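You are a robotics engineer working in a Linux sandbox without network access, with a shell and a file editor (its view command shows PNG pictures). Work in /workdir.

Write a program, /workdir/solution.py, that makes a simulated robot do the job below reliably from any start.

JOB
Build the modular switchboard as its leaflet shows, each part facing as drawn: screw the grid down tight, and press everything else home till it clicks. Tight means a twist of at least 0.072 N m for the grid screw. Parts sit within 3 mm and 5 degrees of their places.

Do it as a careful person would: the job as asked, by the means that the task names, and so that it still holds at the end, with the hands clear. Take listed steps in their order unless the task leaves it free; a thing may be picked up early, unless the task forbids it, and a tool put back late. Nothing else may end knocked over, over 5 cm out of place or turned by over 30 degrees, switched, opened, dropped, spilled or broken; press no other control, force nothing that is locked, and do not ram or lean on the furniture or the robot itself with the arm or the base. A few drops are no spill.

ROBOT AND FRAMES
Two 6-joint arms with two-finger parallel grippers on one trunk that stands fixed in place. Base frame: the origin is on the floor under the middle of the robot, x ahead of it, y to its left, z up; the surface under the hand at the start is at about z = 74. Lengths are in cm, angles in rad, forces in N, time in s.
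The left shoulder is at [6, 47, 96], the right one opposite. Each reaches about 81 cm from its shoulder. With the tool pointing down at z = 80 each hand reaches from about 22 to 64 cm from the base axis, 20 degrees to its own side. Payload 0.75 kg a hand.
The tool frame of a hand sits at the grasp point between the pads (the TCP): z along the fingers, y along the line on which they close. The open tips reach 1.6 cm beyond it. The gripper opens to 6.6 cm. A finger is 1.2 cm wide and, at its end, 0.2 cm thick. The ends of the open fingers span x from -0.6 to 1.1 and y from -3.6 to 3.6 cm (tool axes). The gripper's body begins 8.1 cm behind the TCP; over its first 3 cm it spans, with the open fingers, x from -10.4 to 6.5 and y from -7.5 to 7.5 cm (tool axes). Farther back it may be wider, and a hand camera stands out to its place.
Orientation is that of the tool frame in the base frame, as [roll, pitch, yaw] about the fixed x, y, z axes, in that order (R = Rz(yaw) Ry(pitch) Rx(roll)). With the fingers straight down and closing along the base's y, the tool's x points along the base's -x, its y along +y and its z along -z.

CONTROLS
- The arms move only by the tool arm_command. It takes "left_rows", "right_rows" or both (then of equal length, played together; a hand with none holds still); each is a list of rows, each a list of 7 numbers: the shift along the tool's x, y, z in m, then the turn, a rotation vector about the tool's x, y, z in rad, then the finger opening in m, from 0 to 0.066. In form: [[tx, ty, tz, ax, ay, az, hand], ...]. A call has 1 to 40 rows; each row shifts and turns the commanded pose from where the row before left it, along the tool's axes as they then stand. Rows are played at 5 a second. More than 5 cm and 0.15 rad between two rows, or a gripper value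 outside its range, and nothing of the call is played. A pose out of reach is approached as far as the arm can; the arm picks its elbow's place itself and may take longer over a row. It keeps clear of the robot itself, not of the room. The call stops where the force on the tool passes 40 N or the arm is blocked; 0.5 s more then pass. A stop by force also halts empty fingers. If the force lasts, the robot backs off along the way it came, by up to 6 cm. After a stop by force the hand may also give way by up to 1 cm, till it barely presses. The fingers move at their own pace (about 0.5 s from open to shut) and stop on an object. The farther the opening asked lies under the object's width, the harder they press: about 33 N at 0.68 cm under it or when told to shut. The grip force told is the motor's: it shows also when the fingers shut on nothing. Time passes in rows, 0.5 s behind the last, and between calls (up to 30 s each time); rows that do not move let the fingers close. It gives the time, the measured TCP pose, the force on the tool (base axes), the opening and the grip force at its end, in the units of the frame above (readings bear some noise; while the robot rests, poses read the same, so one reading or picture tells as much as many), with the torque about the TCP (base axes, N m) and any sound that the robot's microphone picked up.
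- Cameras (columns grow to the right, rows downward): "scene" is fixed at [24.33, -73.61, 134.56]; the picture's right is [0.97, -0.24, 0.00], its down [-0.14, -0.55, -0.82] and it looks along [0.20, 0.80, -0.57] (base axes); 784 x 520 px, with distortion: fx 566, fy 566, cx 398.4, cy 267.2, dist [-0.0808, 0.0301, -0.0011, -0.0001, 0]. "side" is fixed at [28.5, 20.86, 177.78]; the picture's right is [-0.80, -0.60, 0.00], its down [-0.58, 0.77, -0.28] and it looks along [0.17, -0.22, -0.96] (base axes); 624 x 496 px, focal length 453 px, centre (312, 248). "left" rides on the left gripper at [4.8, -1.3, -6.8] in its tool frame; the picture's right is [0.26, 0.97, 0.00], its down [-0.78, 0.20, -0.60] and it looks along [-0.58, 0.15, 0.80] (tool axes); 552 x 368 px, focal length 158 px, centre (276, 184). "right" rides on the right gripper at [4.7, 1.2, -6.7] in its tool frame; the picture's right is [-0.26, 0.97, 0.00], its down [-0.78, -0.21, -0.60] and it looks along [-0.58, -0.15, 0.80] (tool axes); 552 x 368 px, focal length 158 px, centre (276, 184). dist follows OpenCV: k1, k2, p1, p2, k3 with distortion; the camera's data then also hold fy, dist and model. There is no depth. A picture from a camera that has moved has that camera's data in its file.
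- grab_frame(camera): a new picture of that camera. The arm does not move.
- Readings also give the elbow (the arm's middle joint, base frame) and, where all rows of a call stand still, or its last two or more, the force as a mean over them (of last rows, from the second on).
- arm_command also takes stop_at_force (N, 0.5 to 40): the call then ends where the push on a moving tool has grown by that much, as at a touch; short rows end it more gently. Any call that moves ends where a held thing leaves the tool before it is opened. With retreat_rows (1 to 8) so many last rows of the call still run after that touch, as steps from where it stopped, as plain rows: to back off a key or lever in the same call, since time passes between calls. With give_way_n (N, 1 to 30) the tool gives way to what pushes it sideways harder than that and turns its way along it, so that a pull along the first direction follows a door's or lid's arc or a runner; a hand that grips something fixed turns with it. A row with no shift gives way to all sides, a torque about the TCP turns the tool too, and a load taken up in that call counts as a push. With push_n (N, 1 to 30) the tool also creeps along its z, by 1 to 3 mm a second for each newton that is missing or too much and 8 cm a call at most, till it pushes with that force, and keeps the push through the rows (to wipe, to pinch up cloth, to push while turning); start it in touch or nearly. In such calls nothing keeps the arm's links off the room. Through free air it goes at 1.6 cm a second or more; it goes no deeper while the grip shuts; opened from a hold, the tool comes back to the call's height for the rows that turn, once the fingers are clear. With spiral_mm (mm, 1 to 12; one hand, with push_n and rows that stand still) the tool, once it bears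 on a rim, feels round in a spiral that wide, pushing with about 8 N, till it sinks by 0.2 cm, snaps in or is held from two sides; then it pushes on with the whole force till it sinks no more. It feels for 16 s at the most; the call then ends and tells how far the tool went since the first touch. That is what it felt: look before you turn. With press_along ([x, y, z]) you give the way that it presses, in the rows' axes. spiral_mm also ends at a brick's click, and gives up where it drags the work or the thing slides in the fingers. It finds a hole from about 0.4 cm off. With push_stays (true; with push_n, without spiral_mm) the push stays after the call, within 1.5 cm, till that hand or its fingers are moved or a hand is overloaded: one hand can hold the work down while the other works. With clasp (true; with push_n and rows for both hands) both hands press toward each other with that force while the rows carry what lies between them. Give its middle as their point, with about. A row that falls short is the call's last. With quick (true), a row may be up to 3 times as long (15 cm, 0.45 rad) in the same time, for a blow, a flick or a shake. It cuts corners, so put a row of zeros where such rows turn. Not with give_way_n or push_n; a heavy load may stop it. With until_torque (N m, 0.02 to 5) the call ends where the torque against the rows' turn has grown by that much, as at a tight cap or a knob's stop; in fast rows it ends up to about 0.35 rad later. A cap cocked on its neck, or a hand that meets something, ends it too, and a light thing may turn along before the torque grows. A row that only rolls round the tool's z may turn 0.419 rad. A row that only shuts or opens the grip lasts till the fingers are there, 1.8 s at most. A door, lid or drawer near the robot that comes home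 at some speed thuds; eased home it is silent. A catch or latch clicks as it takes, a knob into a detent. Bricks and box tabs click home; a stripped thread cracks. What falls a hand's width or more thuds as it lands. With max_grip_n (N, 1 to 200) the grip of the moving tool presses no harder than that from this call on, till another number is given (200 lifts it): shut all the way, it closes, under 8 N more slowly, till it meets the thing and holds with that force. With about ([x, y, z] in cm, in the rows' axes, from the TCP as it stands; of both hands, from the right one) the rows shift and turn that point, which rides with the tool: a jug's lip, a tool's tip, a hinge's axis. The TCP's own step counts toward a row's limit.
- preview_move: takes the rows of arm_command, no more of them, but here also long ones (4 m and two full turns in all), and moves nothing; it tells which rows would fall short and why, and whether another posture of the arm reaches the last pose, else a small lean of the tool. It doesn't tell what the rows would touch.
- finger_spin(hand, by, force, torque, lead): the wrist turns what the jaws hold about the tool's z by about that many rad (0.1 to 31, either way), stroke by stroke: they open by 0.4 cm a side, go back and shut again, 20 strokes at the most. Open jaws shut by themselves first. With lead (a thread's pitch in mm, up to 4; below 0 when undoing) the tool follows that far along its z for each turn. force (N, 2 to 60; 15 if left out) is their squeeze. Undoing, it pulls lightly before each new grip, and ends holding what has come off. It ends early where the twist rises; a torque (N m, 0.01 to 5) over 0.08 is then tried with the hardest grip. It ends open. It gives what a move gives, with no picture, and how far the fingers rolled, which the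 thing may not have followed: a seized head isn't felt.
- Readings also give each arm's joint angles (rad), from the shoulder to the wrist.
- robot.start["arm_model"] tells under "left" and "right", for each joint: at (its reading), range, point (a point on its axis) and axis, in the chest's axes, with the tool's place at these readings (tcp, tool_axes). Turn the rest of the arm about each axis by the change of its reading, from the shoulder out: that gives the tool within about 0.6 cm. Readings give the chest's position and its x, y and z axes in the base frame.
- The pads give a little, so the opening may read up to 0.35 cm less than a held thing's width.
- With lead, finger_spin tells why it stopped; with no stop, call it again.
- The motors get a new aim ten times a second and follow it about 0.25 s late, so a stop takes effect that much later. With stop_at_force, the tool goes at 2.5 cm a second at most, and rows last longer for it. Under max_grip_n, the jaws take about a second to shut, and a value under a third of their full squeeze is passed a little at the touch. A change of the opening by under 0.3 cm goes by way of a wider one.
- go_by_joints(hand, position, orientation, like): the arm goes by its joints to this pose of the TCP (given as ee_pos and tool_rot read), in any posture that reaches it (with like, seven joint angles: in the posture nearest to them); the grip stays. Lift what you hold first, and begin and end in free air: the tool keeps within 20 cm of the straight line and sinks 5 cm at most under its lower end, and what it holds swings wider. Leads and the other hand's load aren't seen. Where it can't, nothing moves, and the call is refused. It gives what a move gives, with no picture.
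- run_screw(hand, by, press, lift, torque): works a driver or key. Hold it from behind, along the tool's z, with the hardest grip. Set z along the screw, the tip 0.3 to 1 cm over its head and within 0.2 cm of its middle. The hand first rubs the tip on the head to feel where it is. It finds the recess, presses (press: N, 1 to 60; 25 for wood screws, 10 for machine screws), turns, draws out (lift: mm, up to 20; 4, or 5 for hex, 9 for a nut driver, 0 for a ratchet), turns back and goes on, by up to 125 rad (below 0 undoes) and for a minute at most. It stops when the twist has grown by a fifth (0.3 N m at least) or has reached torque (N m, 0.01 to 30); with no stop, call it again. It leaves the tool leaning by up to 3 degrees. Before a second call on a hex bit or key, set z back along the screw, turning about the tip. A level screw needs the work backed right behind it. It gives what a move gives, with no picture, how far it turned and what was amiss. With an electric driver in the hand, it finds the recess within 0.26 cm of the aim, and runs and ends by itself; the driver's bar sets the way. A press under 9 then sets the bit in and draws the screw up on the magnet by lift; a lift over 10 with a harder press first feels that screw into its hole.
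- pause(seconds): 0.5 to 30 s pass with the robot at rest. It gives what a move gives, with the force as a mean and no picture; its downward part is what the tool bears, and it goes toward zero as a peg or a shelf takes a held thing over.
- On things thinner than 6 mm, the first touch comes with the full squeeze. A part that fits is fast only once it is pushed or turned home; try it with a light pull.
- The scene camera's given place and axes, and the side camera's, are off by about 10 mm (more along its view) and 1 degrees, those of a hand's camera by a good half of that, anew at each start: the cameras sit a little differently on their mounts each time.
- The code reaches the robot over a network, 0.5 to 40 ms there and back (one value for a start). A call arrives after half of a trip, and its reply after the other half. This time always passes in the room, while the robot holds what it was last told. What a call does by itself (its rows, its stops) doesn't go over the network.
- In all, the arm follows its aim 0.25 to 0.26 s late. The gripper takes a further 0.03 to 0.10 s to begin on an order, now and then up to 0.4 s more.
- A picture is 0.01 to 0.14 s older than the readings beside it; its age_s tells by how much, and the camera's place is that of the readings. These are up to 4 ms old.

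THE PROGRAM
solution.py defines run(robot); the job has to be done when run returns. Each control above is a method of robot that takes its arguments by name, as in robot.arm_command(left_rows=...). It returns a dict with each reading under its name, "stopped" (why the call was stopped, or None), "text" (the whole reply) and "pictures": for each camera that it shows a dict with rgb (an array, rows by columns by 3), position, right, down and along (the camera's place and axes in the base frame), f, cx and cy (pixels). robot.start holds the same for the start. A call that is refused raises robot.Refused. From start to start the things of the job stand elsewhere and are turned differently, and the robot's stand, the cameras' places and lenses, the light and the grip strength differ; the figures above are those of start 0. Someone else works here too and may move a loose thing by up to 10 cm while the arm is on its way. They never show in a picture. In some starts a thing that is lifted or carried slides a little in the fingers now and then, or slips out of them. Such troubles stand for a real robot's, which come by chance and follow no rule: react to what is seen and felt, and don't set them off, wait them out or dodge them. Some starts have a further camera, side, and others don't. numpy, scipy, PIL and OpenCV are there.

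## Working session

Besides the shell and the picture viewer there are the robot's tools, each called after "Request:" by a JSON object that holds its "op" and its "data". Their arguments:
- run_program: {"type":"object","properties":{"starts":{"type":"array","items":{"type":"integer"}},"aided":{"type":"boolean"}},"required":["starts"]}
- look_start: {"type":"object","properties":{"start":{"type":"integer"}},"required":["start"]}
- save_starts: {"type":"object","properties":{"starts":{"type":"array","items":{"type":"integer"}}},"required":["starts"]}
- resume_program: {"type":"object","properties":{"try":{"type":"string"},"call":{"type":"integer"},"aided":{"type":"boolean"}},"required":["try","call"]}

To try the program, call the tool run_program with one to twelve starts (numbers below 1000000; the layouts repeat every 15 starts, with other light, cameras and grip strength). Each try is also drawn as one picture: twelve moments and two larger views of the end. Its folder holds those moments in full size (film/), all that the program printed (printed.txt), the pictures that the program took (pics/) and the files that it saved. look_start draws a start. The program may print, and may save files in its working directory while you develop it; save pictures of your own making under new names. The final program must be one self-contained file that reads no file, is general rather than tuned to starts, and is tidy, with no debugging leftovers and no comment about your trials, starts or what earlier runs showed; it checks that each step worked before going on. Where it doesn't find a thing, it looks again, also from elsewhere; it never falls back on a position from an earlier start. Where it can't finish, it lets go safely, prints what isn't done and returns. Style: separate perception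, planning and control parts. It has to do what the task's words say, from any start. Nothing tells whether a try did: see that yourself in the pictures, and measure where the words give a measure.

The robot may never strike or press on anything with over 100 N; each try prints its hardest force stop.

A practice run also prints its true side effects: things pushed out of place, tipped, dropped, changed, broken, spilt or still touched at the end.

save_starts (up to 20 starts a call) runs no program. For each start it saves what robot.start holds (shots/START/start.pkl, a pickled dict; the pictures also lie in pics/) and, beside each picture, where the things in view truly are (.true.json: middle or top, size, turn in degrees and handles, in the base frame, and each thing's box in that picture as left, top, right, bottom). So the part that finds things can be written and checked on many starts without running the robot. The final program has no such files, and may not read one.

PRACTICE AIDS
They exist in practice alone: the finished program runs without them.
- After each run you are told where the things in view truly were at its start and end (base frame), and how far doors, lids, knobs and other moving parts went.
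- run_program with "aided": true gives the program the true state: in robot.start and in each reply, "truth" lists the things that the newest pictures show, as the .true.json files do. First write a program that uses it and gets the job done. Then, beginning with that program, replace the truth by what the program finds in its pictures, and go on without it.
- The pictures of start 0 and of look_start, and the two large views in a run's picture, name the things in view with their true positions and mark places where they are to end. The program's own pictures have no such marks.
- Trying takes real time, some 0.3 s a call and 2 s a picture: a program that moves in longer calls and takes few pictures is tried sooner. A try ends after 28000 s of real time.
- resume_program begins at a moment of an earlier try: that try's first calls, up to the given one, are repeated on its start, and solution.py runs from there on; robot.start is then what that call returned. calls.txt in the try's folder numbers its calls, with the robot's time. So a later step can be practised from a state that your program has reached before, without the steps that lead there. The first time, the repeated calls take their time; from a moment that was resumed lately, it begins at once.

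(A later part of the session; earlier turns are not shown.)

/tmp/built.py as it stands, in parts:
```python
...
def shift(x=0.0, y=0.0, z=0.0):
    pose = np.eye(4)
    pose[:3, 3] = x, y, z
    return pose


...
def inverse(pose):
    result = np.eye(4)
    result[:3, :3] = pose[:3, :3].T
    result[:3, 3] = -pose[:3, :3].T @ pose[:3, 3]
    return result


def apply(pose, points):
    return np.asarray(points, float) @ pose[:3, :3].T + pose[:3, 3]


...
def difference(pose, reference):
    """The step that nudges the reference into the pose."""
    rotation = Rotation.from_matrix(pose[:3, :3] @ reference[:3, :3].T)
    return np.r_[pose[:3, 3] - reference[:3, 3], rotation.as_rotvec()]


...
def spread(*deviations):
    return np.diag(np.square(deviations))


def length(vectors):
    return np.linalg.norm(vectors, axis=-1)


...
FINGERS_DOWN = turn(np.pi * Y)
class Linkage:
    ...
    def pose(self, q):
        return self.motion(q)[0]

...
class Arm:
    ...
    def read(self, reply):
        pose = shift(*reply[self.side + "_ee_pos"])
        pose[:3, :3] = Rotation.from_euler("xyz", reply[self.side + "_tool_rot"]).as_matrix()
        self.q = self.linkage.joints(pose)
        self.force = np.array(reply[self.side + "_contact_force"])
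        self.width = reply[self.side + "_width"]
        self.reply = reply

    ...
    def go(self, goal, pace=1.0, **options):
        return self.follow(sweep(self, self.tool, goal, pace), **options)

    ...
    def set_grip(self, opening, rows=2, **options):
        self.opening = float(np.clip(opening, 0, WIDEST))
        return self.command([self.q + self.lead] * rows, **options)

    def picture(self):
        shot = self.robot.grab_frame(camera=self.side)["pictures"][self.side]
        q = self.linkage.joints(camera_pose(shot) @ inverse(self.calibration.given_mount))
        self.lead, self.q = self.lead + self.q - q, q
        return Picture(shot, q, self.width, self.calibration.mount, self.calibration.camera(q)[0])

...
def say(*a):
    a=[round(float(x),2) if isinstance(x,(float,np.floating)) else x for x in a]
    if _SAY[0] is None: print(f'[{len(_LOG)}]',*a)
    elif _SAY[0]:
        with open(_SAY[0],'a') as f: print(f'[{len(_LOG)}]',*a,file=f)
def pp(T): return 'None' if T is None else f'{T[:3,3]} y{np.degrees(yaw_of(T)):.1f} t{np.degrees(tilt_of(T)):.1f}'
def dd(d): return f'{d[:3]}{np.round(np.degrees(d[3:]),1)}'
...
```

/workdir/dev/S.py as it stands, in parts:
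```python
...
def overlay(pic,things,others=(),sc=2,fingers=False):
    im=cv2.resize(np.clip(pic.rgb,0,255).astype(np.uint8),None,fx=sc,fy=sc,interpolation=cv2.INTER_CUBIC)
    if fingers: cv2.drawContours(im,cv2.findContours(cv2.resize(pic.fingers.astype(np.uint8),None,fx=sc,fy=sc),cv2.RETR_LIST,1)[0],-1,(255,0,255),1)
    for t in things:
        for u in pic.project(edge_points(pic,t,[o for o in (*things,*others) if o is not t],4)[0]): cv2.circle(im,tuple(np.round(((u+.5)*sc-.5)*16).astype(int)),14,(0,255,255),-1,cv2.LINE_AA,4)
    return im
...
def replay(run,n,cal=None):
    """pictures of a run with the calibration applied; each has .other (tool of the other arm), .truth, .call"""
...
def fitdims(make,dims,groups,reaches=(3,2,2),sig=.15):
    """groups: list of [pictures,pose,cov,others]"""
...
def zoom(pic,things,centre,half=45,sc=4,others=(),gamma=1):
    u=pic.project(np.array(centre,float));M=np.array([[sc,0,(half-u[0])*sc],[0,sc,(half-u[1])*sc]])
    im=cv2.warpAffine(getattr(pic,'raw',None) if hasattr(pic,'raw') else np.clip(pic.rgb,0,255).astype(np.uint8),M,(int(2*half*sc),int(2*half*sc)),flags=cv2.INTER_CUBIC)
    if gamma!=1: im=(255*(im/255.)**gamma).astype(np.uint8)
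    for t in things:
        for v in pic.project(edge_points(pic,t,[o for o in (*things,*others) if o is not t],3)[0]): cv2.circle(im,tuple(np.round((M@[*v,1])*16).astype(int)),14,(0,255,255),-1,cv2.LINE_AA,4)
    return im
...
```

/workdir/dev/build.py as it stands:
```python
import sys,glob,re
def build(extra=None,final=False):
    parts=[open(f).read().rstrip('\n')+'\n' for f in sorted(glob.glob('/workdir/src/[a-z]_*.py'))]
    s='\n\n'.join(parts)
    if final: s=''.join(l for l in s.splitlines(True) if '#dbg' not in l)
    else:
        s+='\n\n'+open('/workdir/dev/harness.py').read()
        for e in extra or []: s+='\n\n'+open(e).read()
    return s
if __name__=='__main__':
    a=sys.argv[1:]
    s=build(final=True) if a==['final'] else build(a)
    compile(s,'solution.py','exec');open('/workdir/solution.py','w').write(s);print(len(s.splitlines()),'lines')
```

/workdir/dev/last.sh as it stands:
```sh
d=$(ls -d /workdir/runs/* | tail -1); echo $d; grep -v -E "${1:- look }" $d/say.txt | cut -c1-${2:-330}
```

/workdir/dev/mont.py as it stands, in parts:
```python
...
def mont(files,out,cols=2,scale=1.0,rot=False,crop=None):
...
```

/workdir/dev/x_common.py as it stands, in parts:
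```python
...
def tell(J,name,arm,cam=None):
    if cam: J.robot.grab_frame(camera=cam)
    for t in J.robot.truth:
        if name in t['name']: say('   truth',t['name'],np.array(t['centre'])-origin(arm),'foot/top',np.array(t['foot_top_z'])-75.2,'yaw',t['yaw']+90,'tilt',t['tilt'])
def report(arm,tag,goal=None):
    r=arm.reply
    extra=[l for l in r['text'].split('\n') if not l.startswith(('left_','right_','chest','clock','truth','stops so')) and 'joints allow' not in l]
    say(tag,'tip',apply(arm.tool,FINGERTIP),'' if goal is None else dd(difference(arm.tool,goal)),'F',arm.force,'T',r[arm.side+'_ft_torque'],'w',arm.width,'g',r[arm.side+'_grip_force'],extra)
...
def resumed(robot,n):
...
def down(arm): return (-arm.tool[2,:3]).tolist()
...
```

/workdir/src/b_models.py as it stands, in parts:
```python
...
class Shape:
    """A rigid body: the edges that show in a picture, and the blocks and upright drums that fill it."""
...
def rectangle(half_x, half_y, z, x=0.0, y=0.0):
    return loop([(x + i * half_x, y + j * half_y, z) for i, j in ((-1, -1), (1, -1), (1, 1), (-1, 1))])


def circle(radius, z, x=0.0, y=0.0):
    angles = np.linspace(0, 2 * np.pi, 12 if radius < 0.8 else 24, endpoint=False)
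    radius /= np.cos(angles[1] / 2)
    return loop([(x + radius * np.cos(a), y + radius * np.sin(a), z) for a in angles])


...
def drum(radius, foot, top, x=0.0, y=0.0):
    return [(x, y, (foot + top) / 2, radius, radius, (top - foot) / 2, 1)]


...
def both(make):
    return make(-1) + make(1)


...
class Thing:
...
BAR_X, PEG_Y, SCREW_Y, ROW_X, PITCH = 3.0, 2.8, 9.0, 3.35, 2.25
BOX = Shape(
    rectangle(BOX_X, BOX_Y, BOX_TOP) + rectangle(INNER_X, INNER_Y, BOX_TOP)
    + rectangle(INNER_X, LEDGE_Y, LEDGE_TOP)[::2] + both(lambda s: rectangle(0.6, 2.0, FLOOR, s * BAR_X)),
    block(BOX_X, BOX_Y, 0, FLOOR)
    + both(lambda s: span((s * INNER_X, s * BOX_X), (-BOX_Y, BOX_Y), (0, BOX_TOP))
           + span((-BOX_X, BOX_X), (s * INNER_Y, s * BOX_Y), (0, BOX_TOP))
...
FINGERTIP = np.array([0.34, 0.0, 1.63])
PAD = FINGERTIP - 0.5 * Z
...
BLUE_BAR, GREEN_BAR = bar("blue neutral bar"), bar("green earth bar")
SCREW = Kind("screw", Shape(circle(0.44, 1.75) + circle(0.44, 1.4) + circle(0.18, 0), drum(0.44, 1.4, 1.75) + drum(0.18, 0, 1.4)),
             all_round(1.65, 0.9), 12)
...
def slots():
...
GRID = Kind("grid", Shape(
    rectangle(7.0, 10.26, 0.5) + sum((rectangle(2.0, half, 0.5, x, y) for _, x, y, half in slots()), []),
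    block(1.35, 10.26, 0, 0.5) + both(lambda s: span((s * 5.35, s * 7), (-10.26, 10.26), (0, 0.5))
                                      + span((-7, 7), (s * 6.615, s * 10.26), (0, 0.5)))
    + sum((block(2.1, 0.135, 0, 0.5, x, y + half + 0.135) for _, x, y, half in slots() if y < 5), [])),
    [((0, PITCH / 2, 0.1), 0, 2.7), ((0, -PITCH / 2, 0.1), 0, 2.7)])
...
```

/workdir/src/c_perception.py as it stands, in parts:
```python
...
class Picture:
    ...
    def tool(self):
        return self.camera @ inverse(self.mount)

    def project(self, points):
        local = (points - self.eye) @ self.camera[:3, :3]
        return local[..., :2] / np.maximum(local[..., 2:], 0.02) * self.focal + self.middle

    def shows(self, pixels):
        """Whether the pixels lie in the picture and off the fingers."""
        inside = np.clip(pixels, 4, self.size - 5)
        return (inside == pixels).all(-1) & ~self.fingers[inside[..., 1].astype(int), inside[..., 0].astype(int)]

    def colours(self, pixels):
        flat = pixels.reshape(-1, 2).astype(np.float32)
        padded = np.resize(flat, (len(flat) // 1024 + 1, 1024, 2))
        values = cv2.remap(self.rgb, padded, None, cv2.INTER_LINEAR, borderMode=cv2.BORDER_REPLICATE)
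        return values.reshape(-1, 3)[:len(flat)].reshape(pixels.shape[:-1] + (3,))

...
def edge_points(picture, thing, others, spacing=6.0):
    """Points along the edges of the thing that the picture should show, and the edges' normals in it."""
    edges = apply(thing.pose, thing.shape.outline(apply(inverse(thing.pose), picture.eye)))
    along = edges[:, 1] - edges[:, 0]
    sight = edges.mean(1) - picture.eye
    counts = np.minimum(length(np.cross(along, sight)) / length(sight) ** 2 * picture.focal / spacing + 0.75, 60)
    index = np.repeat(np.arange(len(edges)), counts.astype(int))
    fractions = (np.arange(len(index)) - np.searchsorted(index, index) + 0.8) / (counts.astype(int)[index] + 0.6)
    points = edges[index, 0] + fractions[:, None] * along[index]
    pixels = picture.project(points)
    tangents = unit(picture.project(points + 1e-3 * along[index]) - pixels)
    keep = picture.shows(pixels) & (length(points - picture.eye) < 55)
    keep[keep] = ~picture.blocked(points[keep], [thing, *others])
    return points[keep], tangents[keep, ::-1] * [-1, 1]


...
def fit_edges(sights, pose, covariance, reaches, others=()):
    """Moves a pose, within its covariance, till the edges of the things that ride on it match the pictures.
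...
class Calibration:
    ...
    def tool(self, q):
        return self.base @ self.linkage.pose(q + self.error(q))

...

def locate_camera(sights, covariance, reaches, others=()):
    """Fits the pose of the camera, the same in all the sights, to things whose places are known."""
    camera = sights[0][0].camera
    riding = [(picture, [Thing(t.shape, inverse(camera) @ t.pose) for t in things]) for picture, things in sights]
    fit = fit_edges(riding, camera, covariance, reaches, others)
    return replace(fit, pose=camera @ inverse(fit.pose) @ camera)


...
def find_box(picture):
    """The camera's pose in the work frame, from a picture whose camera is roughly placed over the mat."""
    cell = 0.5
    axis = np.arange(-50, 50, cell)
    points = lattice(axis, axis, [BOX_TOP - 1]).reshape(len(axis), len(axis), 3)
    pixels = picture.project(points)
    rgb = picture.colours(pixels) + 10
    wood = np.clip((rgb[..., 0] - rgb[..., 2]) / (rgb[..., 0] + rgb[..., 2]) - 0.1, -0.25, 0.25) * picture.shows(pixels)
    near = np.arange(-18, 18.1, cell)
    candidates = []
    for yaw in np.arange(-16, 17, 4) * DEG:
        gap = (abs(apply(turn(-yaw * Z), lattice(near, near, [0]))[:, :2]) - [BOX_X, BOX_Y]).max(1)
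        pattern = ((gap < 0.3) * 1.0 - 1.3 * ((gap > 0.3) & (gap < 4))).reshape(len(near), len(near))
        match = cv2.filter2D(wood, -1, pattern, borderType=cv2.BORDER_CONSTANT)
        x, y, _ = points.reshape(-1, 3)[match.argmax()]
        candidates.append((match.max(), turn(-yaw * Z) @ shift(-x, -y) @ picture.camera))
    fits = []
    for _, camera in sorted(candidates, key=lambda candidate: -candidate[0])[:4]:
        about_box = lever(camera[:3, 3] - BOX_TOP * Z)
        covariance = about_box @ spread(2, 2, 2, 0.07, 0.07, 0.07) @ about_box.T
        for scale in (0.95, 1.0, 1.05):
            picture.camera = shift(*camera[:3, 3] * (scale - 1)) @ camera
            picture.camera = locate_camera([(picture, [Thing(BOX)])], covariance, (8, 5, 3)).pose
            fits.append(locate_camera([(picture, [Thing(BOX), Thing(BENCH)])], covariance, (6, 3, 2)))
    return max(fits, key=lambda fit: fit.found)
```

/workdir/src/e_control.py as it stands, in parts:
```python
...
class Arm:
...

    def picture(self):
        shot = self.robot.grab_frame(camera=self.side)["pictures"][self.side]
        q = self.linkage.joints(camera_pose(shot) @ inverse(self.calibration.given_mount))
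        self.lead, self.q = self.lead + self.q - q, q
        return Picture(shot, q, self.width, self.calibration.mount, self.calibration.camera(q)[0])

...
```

View /workdir/v/a.png

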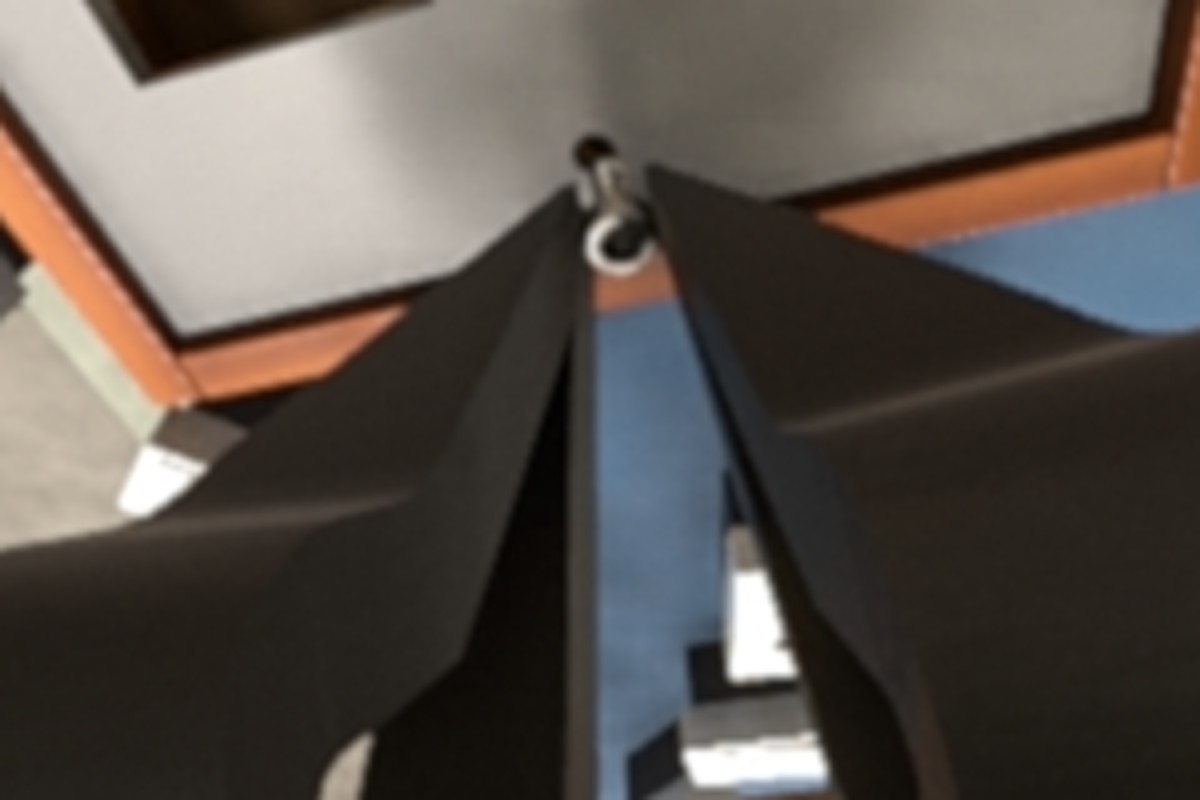

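```bash
cd /workdir && cat dev/mont.py; cat > dev/t9.py <<'E'
from dev.S import *
P=replay('014',1)
for p in P: print(p.call,p.side,apply(p.tool,FINGERTIP),p.opening)
ims=[cv2.resize(p.raw,None,fx=1,fy=1) for p in P if p.call in (20,23,48,66,68,70,73,84,94)]
mont(ims,'v/a.png',3) if 0 else None
E
python3 -m dev.t9
```

```text
import sys
from PIL import Image, ImageDraw
def mont(files,out,cols=2,scale=1.0,rot=False,crop=None):
    ims=[]
    for f in files:
        im=Image.open(f).convert('RGB') if isinstance(f,str) else Image.fromarray(f)
        if crop: im=im.crop(crop)
        if rot: im=im.rotate(180)
        im=im.resize((int(im.width*scale),int(im.height*scale)),Image.LANCZOS)
        if isinstance(f,str): ImageDraw.Draw(im).text((2,2),f.split('/')[-1],fill=(255,255,0))
        ims.append(im)
    w=max(i.width for i in ims);h=max(i.height for i in ims)
    W=Image.new('RGB',(w*cols,h*((len(ims)+cols-1)//cols)))
    for i,im in enumerate(ims): W.paste(im,((i%cols)*w,(i//cols)*h))
    W.save(out)
if __name__=='__main__':
    import argparse
    a=argparse.ArgumentParser();a.add_argument('f',nargs='+');a.add_argument('-o',default='v/m.png');a.add_argument('-c',type=int,default=2);a.add_argument('-s',type=float,default=1);a.add_argument('-r',action='store_true');a.add_argument('-k',type=int,nargs=4)
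    a=a.parse_args();mont(a.f,a.o,a.c,a.s,a.r,a.k)
3 right [ 17.39 -20.73   4.91] 2.89
10 right [ 17.03 -20.58   0.56] 1.81
12 right [ 16.39 -21.09   4.21] 1.7
14 right [-2.36 -0.49  5.32] 1.7
20 right [-2.99 -0.31  2.26] 1.7
22 right [-3.07 -0.1   1.22] 1.67
25 right [-3.31 -0.4   5.75] 2.59
27 right [ 12.21 -20.17   5.  ] 2.89
33 right [ 12.12 -20.4    0.35] 1.67
35 right [ 11.62 -20.7    4.8 ] 1.67
37 right [2.97 0.52 6.18] 1.67
43 right [ 3.1  -0.06  1.91] 1.67
45 right [3.15 0.11 0.92] 1.67
48 right [ 2.73 -0.33  5.29] 2.59
51 left [-4.26 28.19  5.86] 3.78
58 left [-4.04 27.98  1.7 ] 2.62
60 left [-4.8  28.35  6.62] 2.62
62 left [-0.17  1.21  7.79] 2.62
68 left [0.09 0.94 5.08] 2.62
70 left [-0.15  0.98  3.49] 2.62
73 left [-0.44  1.32  8.17] 3.51
76 right [  6.27 -28.99   5.08] 1.97
83 right [  6.41 -29.01   1.13] 0.81
85 right [  5.68 -29.29   5.77] 0.81
88 right [ 0.12 -9.04  9.18] 0.81
94 right [ 0.18 -8.95  6.09] 0.81
```

```bash
cd /workdir && cat > dev/t9.py <<'E'
from dev.S import *
P={p.call:p for p in replay('014',1)}
ims=[]
for c,cen in ((37,(0,9,4.1)),(48,(0,9,4.1)),(73,(0,-9,4.6)),(88,(0,-9,4.6)),(83,(6.4,-28.8,1)),(85,(5.7,-29.3,5.5))):
    ims.append(zoom(P[c],[],cen,25,8))
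mont(ims,'v/a.png',3)
E
python3 -m dev.t9
```

```text
(no output)
```

View /workdir/v/a.png

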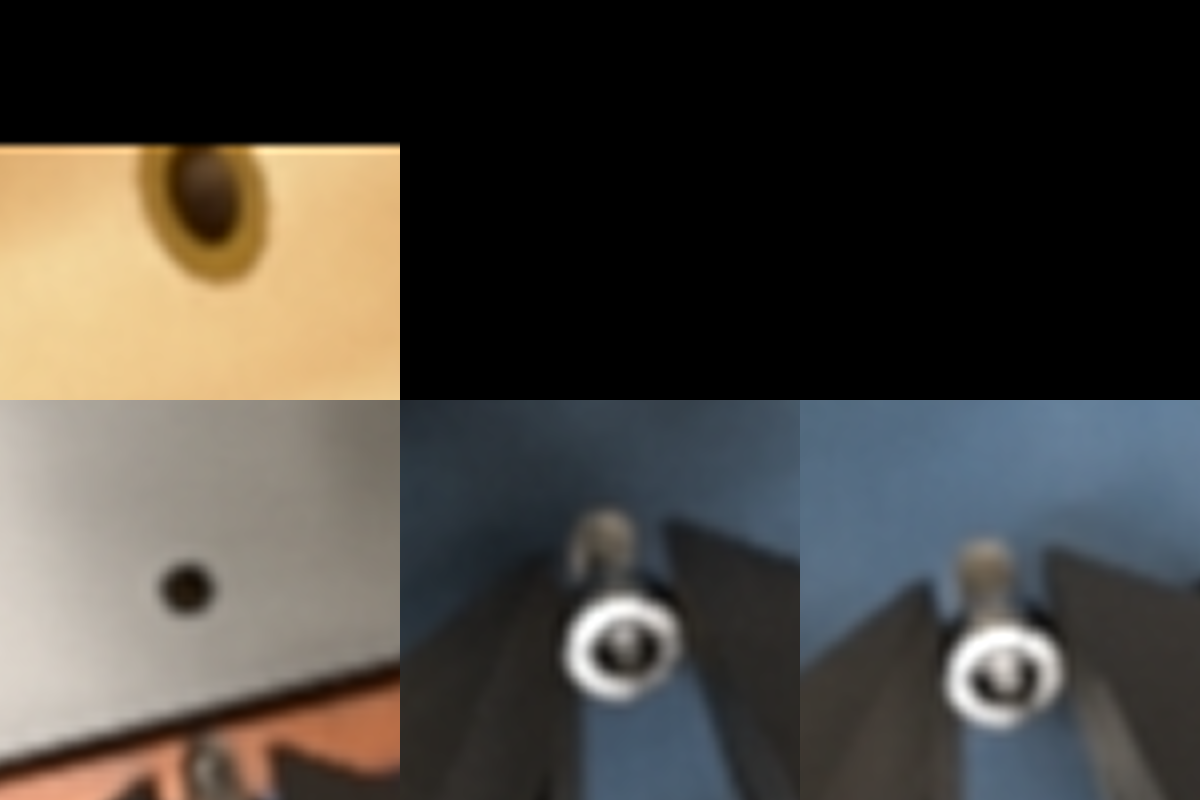

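```bash
cd /workdir && python3 - <<'E'
import re
s=open('src/b_models.py').read()
s=s.replace("""    rectangle(7.0, 10.26, 0.5) + sum((rectangle(2.0, half, 0.5, x, y) for _, x, y, half in slots()), []),
""","""    rectangle(7.0, 10.26, 0.5) + both(lambda s: circle(0.26, 0.5, 0, s * SCREW_Y))
    + sum((rectangle(2.0, half, 0.5, x, y) for _, x, y, half in slots()), []),
""")
open('src/b_models.py','w').write(s)
s=open('src/c_perception.py').read()
s=s.replace("picture.focal / spacing + 0.75, 60)","picture.focal / spacing + 0.85, 60)")
open('src/c_perception.py','w').write(s)
E
cat > dev/t9.py <<'E'
from dev.S import *
P={p.call:p for p in replay('014',1)}
def mk(r,rr,rs,top,neck): return Shape(circle(r,top)+circle(rr,top)+circle(r,neck)+circle(rs,0),drum(r,neck,top)+drum(rs,0,neck))
d=dict(r=.44,rr=.24,rs=.2,top=1.8,neck=1.4)
g=[];ims=[]
for c in (83,85,88,94):
    p=P[c];pose=p.tool@shift(*PAD)@FINGERS_DOWN@shift(z=-1.65)
    cov=spread(.1,.1,.03,.03,.03,1e-3)
    f=fit_edges([(p,[Thing(mk(**d))])],pose,cov,(3,2));print(dd(difference(inverse(p.tool)@f.pose,inverse(p.tool)@pose)),f.found,f.sought)
    g.append([[p],f.pose,cov,[]])
sh=fitdims(mk,d,g,(2,1.5),.05)
for x in g: ims.append(zoom(x[0][0],[Thing(sh,x[1])],apply(x[1],Z),25,8))
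def mg(hx,hy,r,sy,sx,gap): return Shape(rectangle(hx,hy,.5)+both(lambda s:circle(r,.5,0,s*sy))+sum((rectangle(sx,half+.135-gap,.5,x,y) for _,x,y,half in slots()),[]),GRID.shape.solids)
g=[]
for c in (73,88,94):
    p=P[c];cov=spread(.2,.2,.1,.005,.005,.01)
    b=fit_edges([(p,[Thing(BOX)])],shift(),cov,(4,3,2),[Thing(GRID.shape,shift(z=4.1))])
    f=fit_edges([(p,[Thing(GRID.shape)])],b.pose@shift(z=4.1),spread(.1,.1,.02,.002,.002,.01),(4,3,2),[Thing(BOX,b.pose)]);print(c,pp(b.pose),b.found,b.sought,pp(f.pose),f.found,f.sought,pp(inverse(b.pose)@f.pose))
    g.append([[p],f.pose,cov,[Thing(BOX,b.pose)]])
sh=fitdims(mg,dict(hx=7,hy=10.26,r=.26,sy=9,sx=2,gap=.135),g,(2,1.5),.05)
mont(ims,'v/a.png',4,.7)
mont([overlay(x[0][0],[Thing(sh,x[1]),*x[3]]) for x in g[1:2]],'v/b.png',1)
E
python3 -m dev.t9
```

```text
[-0.06 -0.05 -0.  ][-0.2  0.3  0. ] 10 11
[-0.06 -0.04 -0.  ][-0.2  0.4  0. ] 9 10
[-0.05  0.01 -0.  ][-0.2  0.3 -0. ] 10 11
[-0.04 -0.03 -0.  ][0.1 0.3 0. ] 12 13
{'r': 0.41, 'rr': 0.23, 'rs': 0.18, 'top': 1.85, 'neck': 1.29} 0.14
73 [-0.08  0.06  0.06] y0.1 t0.0 110 126 [-0.16  0.13  4.19] y0.2 t0.1 241 244 [-0.08  0.07  4.13] y0.2 t0.0
88 [-0.04  0.07 -0.01] y-0.0 t0.0 109 116 [-0.12  0.15  4.11] y0.2 t0.1 157 157 [-0.08  0.08  4.12] y0.2 t0.1
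94 [-0.02  0.11  0.01] y-0.0 t0.1 93 99 [-0.09  0.17  4.15] y0.0 t0.1 139 156 [-0.07  0.06  4.13] y0.1 t0.1
{'hx': 7.02, 'hy': 10.31, 'r': 0.24, 'sy': 9.01, 'sx': 2.0, 'gap': 0.12} 0.11
```

View /workdir/v/a.png

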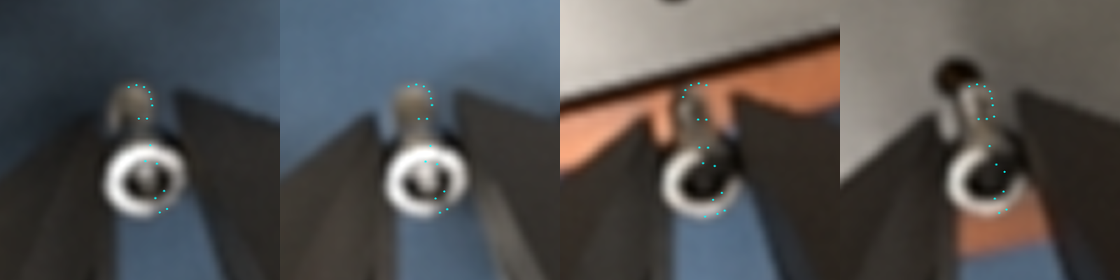

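View /workdir/v/b.png

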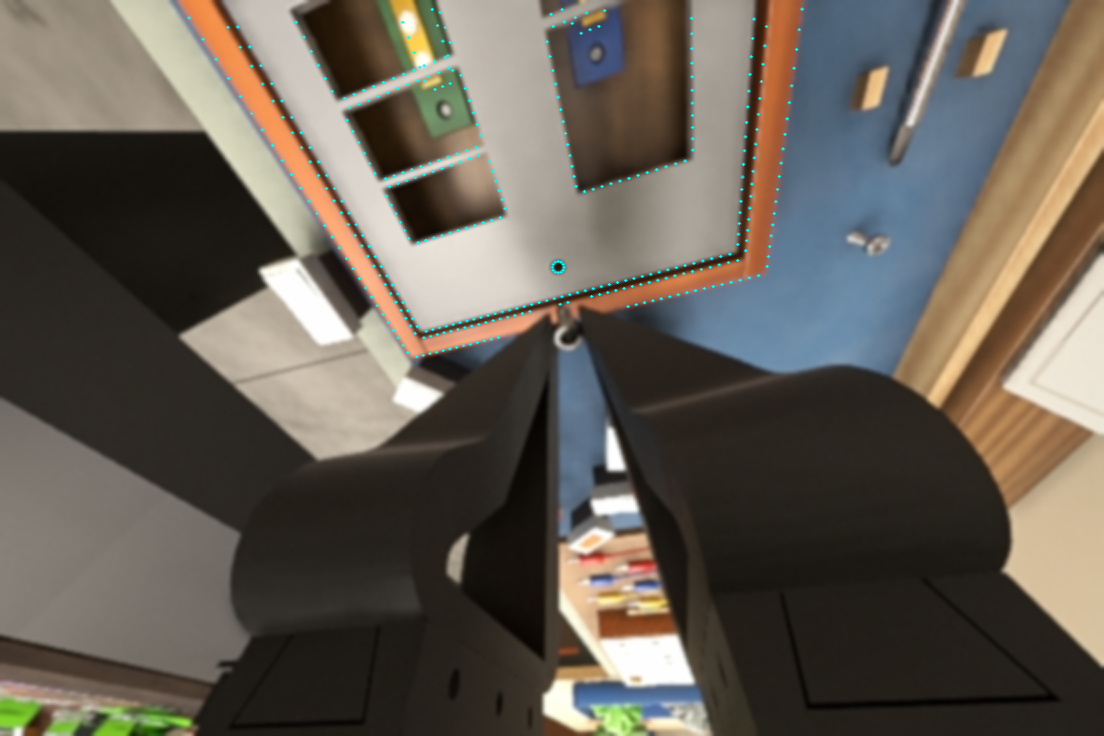

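```bash
cd /workdir && python3 - <<'E'
s=open('src/c_perception.py').read()
s=s.replace('''    def shows(self, pixels):
        """Whether the pixels lie in the picture and off the fingers."""
        inside = np.clip(pixels, 4, self.size - 5)
        return (inside == pixels).all(-1) & ~self.fingers[inside[..., 1].astype(int), inside[..., 0].astype(int)]
''','''    def shows(self, points):
        """Whether the points lie in the picture, and off the fingers or between them."""
        pixels, tool = self.project(points), self.tool
        inside = np.clip(pixels, 4, self.size - 5)
        between = (abs((points - tool[:3, 3]) @ tool[:3, :3]) < [4, self.opening / 2 + 0.25, 3]).all(-1)
        return (inside == pixels).all(-1) & (between | ~self.fingers[inside[..., 1].astype(int), inside[..., 0].astype(int)])
''')
s=s.replace("keep = picture.shows(pixels) &","keep = picture.shows(points) &")
s=s.replace("""    pixels = picture.project(points)
    rgb = picture.colours(pixels) + 10
""","""    rgb = picture.colours(picture.project(points)) + 10
""").replace("0.25) * picture.shows(pixels)","0.25) * picture.shows(points)")
s=s.replace('''def locate_camera(''','''def locate(pictures, thing, covariance, reaches, others=()):
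    """Fits the pose of one thing to the pictures."""
    return fit_edges([(picture, [Thing(thing.shape)]) for picture in pictures], thing.pose, covariance, reaches, others)


def locate_camera(''')
open('src/c_perception.py','w').write(s)
s=open('src/b_models.py').read()
s=s.replace("Shape(circle(0.44, 1.75) + circle(0.44, 1.4) + circle(0.18, 0), drum(0.44, 1.4, 1.75) + drum(0.18, 0, 1.4))","Shape(circle(0.43, 1.8) + circle(0.23, 1.8) + circle(0.18, 0), drum(0.43, 1.4, 1.8) + drum(0.18, 0, 1.4))")
s=s.replace("rectangle(7.0, 10.26, 0.5) + both(lambda s: circle(0.26,","rectangle(7.01, 10.28, 0.5) + both(lambda s: circle(0.24,")
open('src/b_models.py','w').write(s)
E
python3 -m dev.t9 | head -5
cat > dev/x5.py <<'E'
def experiment(robot):
    J=resumed(robot,1);L,R=J.arms;arm=R
    report(arm,'start')
    def see():
        p=arm.picture()
        s=locate([p],Thing(SCREW.shape,p.tool@shift(*PAD)@FINGERS_DOWN@shift(z=-1.65)),spread(.1,.1,.03,.03,.03,1e-3),(3,2))
        b=locate([p],Thing(BOX),spread(.2,.2,.1,.005,.005,.01),(4,3,2),[Thing(GRID.shape,shift(z=4.1))])
        g=locate([p],Thing(GRID.shape,b.pose@shift(z=4.1)),spread(.1,.1,.02,.002,.002,.01),(4,3,2),[Thing(BOX,b.pose),Thing(SCREW.shape,s.pose)])
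        hole=apply(g.pose,[0,-9,.5]);say('screw',pp(s.pose),s.found,s.sought,'in hand',apply(inverse(p.tool)@s.pose,1.6*Z),'hole',hole,'thread',apply(b.pose,[0,-9,4.1]))
        return s.pose,hole
    for k in range(3):
        s,hole=see();d=(hole-s[:3,3])*[1,1,0]
        if length(d)<.05: break
        arm.go(shift(*d*.9)@arm.tool,.3)
    arm.set_grip(0,2,press_along=down(arm),push_n=5,spiral_mm=3);report(arm,'spiral');s,hole=see();tell(J,'screw',arm)
E
python3 dev/build.py dev/x_common.py dev/x5.py
```

```text
[-0.05 -0.05 -0.  ][0.2 0.5 0. ] 37 43
[-0.05 -0.04 -0.  ][0.  0.7 0. ] 35 43
[-0.05  0.   -0.  ][-0.2  0.6 -0. ] 32 43
[-0.04 -0.04 -0.  ][0.5 0.4 0. ] 37 43
{'r': 0.4, 'rr': 0.21, 'rs': 0.15, 'top': 1.91, 'neck': 1.38} 0.15
1083 lines
```

Request:
{"op": "resume_program", "data": {"try": "014_start1", "call": 158, "aided": true}}

```text
start 1: the program ran to its end; ended at 259 s after 9 calls; force stops 0; side effects: grid screw is still touched; picture: runs/016_start1/film.png
truly, at the start (base frame, cm): grey module grid middle [36.2, 29.0, 77.6], turned -90.0 degrees; blue neutral bar middle [52.2, -18.5, 75.9], turned -90.0 degrees; green earth bar middle [57.2, -18.5, 75.9], turned -90.0 degrees; grid screw middle [46.6, -26.8, 76.1], turned 159.0 degrees; grid screw middle [54.9, -10.8, 76.1], turned 31.0 degrees; amber indicator module middle [36.4, -33.0, 76.9], turned 134.0 degrees; white rocker switch middle [30.6, -13.4, 76.9], turned -138.0 degrees; white rocker switch middle [40.0, -27.4, 76.9], turned -90.0 degrees; white rocker switch middle [26.7, -6.2, 75.7], turned -2.0 degrees; fan regulator middle [51.6, -26.8, 77.4], turned -89.0 degrees; red power switch middle [32.5, -27.4, 76.9], turned -90.0 degrees; socket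 module middle [42.3, -20.7, 76.9], turned -10.0 degrees; cream blank module middle [29.3, -36.9, 76.9], turned 103.0 degrees; white rocker switch middle [43.4, -14.3, 76.9], turned -132.0 degrees; grey bell push middle [33.8, -22.0, 76.9], turned 25.0 degrees; white cover plate middle [51.8, 29.0, 77.7], turned -90.0 degrees
truly, at the end (base frame, cm): grey module grid middle [40.0, 2.0, 79.5], turned -90.0 degrees; blue neutral bar middle [43.1, 2.0, 76.5], turned -90.0 degrees; green earth bar middle [37.1, 2.0, 76.5], turned -90.0 degrees; grid screw middle [40.1, -7.0, 79.8], turned -91.0 degrees; grid screw middle [54.9, -10.8, 76.1], turned 30.0 degrees; amber indicator module middle [36.4, -33.0, 76.9], turned 134.0 degrees; white rocker switch middle [30.6, -13.4, 76.9], turned -138.0 degrees; white rocker switch middle [40.0, -27.4, 76.9], turned -90.0 degrees; white rocker switch middle [26.7, -6.2, 75.7], turned -2.0 degrees; fan regulator middle [51.6, -26.8, 77.4], turned -89.0 degrees; red power switch middle [32.5, -27.4, 76.9], turned -90.0 degrees; socket module middle [42.3, -20.7, 76.9], turned -9.0 degrees; cream blank module middle [29.3, -36.9, 76.9], turned 103.0 degrees; white rocker switch middle [43.4, -14.3, 76.9], turned -132.0 degrees; grey bell push middle [33.8, -22.0, 76.9], turned 25.0 degrees; white cover plate middle [51.8, 29.0, 77.7], turned -90.0 degrees
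```

```bash
cd /workdir && sh dev/last.sh ' look ' 600
```

```text
/workdir/runs/016_start1
[1] start tip [ 0.01 -9.    5.99]  F [-3.2 -3.1  0.7] T [0.12, -0.06, 0.01] w 0.81 g 33.0 []
[2] screw [ 0.12 -9.11  4.86] y-90.0 t0.6 35 36 in hand [ 0.27 -0.02  1.18] hole [-0.1  -8.84  4.67] thread [-0.04 -8.91  4.11]
[4] screw [ 0.09 -9.13  4.83] y-90.1 t0.6 34 36 in hand [ 0.27 -0.02  1.18] hole [-0.07 -8.84  4.64] thread [-0.01 -8.92  4.09]
[6] screw [-0.16 -8.95  4.81] y-90.1 t0.9 35 36 in hand [ 0.27 -0.02  1.18] hole [-0.09 -8.83  4.63] thread [-0.04 -8.89  4.08]
[8] spiral tip [-0.18 -9.    4.78]  F [0.4 0.6 1.9] T [0.06, -0.1, 0.02] w 0.78 g 33.0 ['the right tool went since the first touch: [-0.04, -0.28, -0.43]', 'stopped in row 2 (right hand): it sank and bears again, or is held from two sides; the commanded pose is now the measured one']
[9] screw [-0.04 -9.04  3.62] y-90.4 t0.6 26 36 in hand [ 0.31 -0.03  1.18] hole [-0.15 -9.    4.63] thread [-0.06 -8.97  4.08]
[9]    truth grid screw [-0.1 -9.   4.6] foot/top [3.7 5.5] yaw -1.0 tilt 0
[9]    truth grid screw [ 14.7 -12.8   0.9] foot/top [0.  1.8] yaw 120.0 tilt 0
[9] real 31.59 cpu 0.23
```

```bash
cd /workdir && tail -2 runs/016*/calls.txt; cat > dev/x5.py <<'E'
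def experiment(robot):
    J=resumed(robot,1);L,R=J.arms;arm=R
    report(arm,'start');S=[shift(-.04,-9.04,3.62)]
    def see():
        p=arm.picture()
        b=locate([p],Thing(BOX),spread(.2,.2,.1,.005,.005,.01),(4,3,2),[Thing(GRID.shape,shift(z=4.1))])
        g=locate([p],Thing(GRID.shape,b.pose@shift(z=4.1)),spread(.1,.1,.02,.002,.002,.01),(4,3,2),[Thing(BOX,b.pose)])
        s=max((locate([p],Thing(SCREW.shape,b.pose@shift(0,-9,z)),spread(.02,.02,.2,.003,.003,1e-3),(3,2)) for z in (3.2,3.45,3.7)),key=lambda f:f.found)
        say('screw',pp(inverse(b.pose)@s.pose),s.found,s.sought,'in hand',apply(inverse(p.tool)@s.pose,1.6*Z),'grid',pp(inverse(b.pose)@g.pose),'box',pp(b.pose))
        return apply(b.pose,[0,-9,5.2])
    arm.set_grip(1.7,3);h=see()
    for k in range(5):
        d=(h-apply(arm.tool,[.05,0,1.2]))*[1,1,0];say(d)
        if length(d)<.07: break
        arm.go(shift(*d*.9)@arm.tool,.3)
    for k in range(4):
        arm.read(robot.finger_spin(hand='right',by=6.28,force=15,torque=0.1,lead=.7));arm.lead*=0;arm.opening=arm.width
        report(arm,'spin');say(arm.q,arm.reply['clock']);see();tell(J,'screw',arm)
        if arm.reply['stopped']: break
E
python3 dev/build.py dev/x_common.py dev/x5.py
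```

```text
166 259.1 s arm_command
167 259.1 s grab_frame
1087 lines
```

Request:
{"op": "resume_program", "data": {"try": "016_start1", "call": 167, "aided": true}}

```text
start 1: the program ran to its end; ended at 317 s after 10 calls; force stops 0; side effects: grid screw is still touched; picture: runs/017_start1/film.png
truly, at the start (base frame, cm): grey module grid middle [36.2, 29.0, 77.6], turned -90.0 degrees; blue neutral bar middle [52.2, -18.5, 75.9], turned -90.0 degrees; green earth bar middle [57.2, -18.5, 75.9], turned -90.0 degrees; grid screw middle [46.6, -26.8, 76.1], turned 159.0 degrees; grid screw middle [54.9, -10.8, 76.1], turned 31.0 degrees; amber indicator module middle [36.4, -33.0, 76.9], turned 134.0 degrees; white rocker switch middle [30.6, -13.4, 76.9], turned -138.0 degrees; white rocker switch middle [40.0, -27.4, 76.9], turned -90.0 degrees; white rocker switch middle [26.7, -6.2, 75.7], turned -2.0 degrees; fan regulator middle [51.6, -26.8, 77.4], turned -89.0 degrees; red power switch middle [32.5, -27.4, 76.9], turned -90.0 degrees; socket module middle [42.3, -20.7, 76.9], turned -10.0 degrees; cream blank module middle [29.3, -36.9, 76.9], turned 103.0 degrees; white rocker switch middle [43.4, -14.3, 76.9], turned -132.0 degrees; grey bell push middle [33.8, -22.0, 76.9], turned 25.0 degrees; white cover plate middle [51.8, 29.0, 77.7], turned -90.0 degrees
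truly, at the end (base frame, cm): grey module grid middle [40.0, 1.9, 79.5], turned -90.0 degrees; blue neutral bar middle [43.1, 1.9, 76.5], turned -90.0 degrees; green earth bar middle [37.1, 1.9, 76.5], turned -90.0 degrees; grid screw middle [40.1, -7.1, 79.7], turned 5.0 degrees; grid screw middle [54.9, -10.8, 76.1], turned 30.0 degrees; amber indicator module middle [36.4, -33.0, 76.9], turned 134.0 degrees; white rocker switch middle [30.6, -13.4, 76.9], turned -138.0 degrees; white rocker switch middle [40.0, -27.4, 76.9], turned -90.0 degrees; white rocker switch middle [26.7, -6.2, 75.7], turned -2.0 degrees; fan regulator middle [51.6, -26.8, 77.4], turned -89.0 degrees; red power switch middle [32.5, -27.4, 76.9], turned -90.0 degrees; socket module middle [42.3, -20.7, 76.9], turned -9.0 degrees; cream blank module middle [29.3, -36.9, 76.9], turned 103.0 degrees; white rocker switch middle [43.4, -14.3, 76.9], turned -132.0 degrees; grey bell push middle [33.8, -22.0, 76.9], turned 25.0 degrees; white cover plate middle [51.8, 29.0, 77.7], turned -90.0 degrees
```

```bash
cd /workdir && sh dev/last.sh '14.7 -12.8' 600
```

```text
/workdir/runs/017_start1
[1] start tip [-0.18 -8.98  4.79]  F [-0.5 -0.1 -0.5] T [0.04, -0.08, 0.05] w 0.78 g 33.0 []
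[3] screw [-0.   -9.    3.69] y0.0 t0.0 25 36 in hand [ 0.36 -0.07  1.13] grid [-0.08 -0.02  4.13] y-0.0 t0.1 box [-0.03  0.01  0.01] y-0.4 t0.1
[3] [-0.06  0.31 -0.  ]
[4] [ 0.13  0.19 -0.  ]
[5] [-0.07 -0.02 -0.  ]
[6] [-0.1  -0.06 -0.  ]
[7] [-0.1  -0.09 -0.  ]
[9] spin tip [-0.17 -9.11  5.13]  F [-4.3 -4.7  0.7] T [0.09, -0.09, 0.05] w 0.81 g 20.9 ['fingers rolled: 4.608', 'strokes: 5', 'stopped: the arm has no room for the strokes']
[9] [ 0.87  0.76  1.23 -0.    1.17  2.94] 317.2
[10] screw [-0.   -9.    3.65] y-0.0 t0.0 28 36 in hand [ 0.36 -0.04  1.49] grid [-0.09  0.    4.13] y0.1 t0.1 box [-0.04 -0.14  0.01] y-0.1 t0.1
[10]    truth grid screw [-0.1 -9.1  4.5] foot/top [3.6 5.4] yaw 95.0 tilt 0
[10] real 76.12 cpu 0.15
```

```bash
cd /workdir && python3 - <<'E'
s=open('src/e_control.py').read()
s=s.replace('''    def picture(self):
''','''    def roll(self, angle, opening, rate=0.4, **options):
        """Sets the grip, and then turns the last joint alone."""
        self.opening, aim, count = opening, self.q + self.lead, int(abs(angle) / rate) + 1
        rows = [[0] * 6 + [opening / 100]] * 2 + [[0] * 5 + [float(angle / count), opening / 100]] * count
        self.read(self.robot.arm_command(**{self.side + "_rows": rows}, **options))
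        aim[5] += self.linkage.sense * angle
        self.lead = np.clip(aim - self.q, -self.SLACK, self.SLACK) * (not self.reply["stopped"])
        return self.reply

    def picture(self):
''')
open('src/e_control.py','w').write(s)
E
cat > dev/x5.py <<'E'
def experiment(robot):
    J=resumed(robot,1);L,R=J.arms;arm=R
    report(arm,'start');say(arm.linkage.sense,arm.linkage.low,arm.linkage.high)
    def see():
        p=arm.picture()
        b=locate([p],Thing(BOX),spread(.2,.2,.1,.005,.005,.01),(4,3,2),[Thing(GRID.shape,shift(z=4.1))])
        s=max((locate([p],Thing(SCREW.shape,b.pose@shift(0,-9,z)),spread(.02,.02,.2,.003,.003,1e-3),(3,2)) for z in (3.2,3.45,3.7)),key=lambda f:f.found)
        say('  screw z',(inverse(b.pose)@s.pose)[2,3],s.found,s.sought,'in hand',apply(inverse(p.tool)@s.pose,1.6*Z),'box',pp(b.pose),'axis',apply(arm.tool,[0,0,1.63]),'lead',arm.lead*1e3)
        return apply(b.pose,[0,-9,5.2])
    arm.set_grip(1.7,3);h=see()
    for k in range(3):
        d=(h-apply(arm.tool,[.0,0,1.2]))*[1,1,0];say(d)
        if length(d)<.07: break
        arm.go(shift(*d*.9)@arm.tool,.3)
    s=arm.linkage.sense
    for k in range(14):
        arm.roll(-2.6-s*arm.q[5],1.7);see()
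        arm.roll(5.2,0,max_grip_n=15,until_torque=.1)
        report(arm,'turn');say('  ',arm.q[5],arm.reply['clock']);see();tell(J,'screw',arm)
        if arm.reply['stopped']: break
E
python3 dev/build.py dev/x_common.py dev/x5.py
```

```text
1097 lines
```

Request:
{"op": "resume_program", "data": {"try": "016_start1", "call": 167, "aided": true}}

```text
start 1: the program ran to its end; ended at 341 s after 42 calls; force stops 0; side effects: grid screw is still touched; wall box is still touched; picture: runs/018_start1/film.png
truly, at the start (base frame, cm): grey module grid middle [36.2, 29.0, 77.6], turned -90.0 degrees; blue neutral bar middle [52.2, -18.5, 75.9], turned -90.0 degrees; green earth bar middle [57.2, -18.5, 75.9], turned -90.0 degrees; grid screw middle [46.6, -26.8, 76.1], turned 159.0 degrees; grid screw middle [54.9, -10.8, 76.1], turned 31.0 degrees; amber indicator module middle [36.4, -33.0, 76.9], turned 134.0 degrees; white rocker switch middle [30.6, -13.4, 76.9], turned -138.0 degrees; white rocker switch middle [40.0, -27.4, 76.9], turned -90.0 degrees; white rocker switch middle [26.7, -6.2, 75.7], turned -2.0 degrees; fan regulator middle [51.6, -26.8, 77.4], turned -89.0 degrees; red power switch middle [32.5, -27.4, 76.9], turned -90.0 degrees; socket module middle [42.3, -20.7, 76.9], turned -10.0 degrees; cream blank module middle [29.3, -36.9, 76.9], turned 103.0 degrees; white rocker switch middle [43.4, -14.3, 76.9], turned -132.0 degrees; grey bell push middle [33.8, -22.0, 76.9], turned 25.0 degrees; white cover plate middle [51.8, 29.0, 77.7], turned -90.0 degrees
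truly, at the end (base frame, cm): grey module grid middle [40.2, 2.1, 79.5], turned -90.0 degrees; blue neutral bar middle [43.2, 2.0, 76.5], turned -91.0 degrees; green earth bar middle [37.2, 2.1, 76.5], turned -91.0 degrees; grid screw middle [40.1, -6.9, 79.3], turned -103.0 degrees; grid screw middle [54.9, -10.8, 76.1], turned 30.0 degrees; amber indicator module middle [36.4, -33.0, 76.9], turned 134.0 degrees; white rocker switch middle [30.6, -13.4, 76.9], turned -138.0 degrees; white rocker switch middle [40.0, -27.4, 76.9], turned -90.0 degrees; white rocker switch middle [26.7, -6.2, 75.7], turned -2.0 degrees; fan regulator middle [51.6, -26.8, 77.4], turned -89.0 degrees; red power switch middle [32.5, -27.4, 76.9], turned -90.0 degrees; socket module middle [42.3, -20.7, 76.9], turned -9.0 degrees; cream blank module middle [29.3, -36.9, 76.9], turned 103.0 degrees; white rocker switch middle [43.4, -14.3, 76.9], turned -132.0 degrees; grey bell push middle [33.8, -22.0, 76.9], turned 25.0 degrees; white cover plate middle [51.8, 29.0, 77.7], turned -90.0 degrees
```

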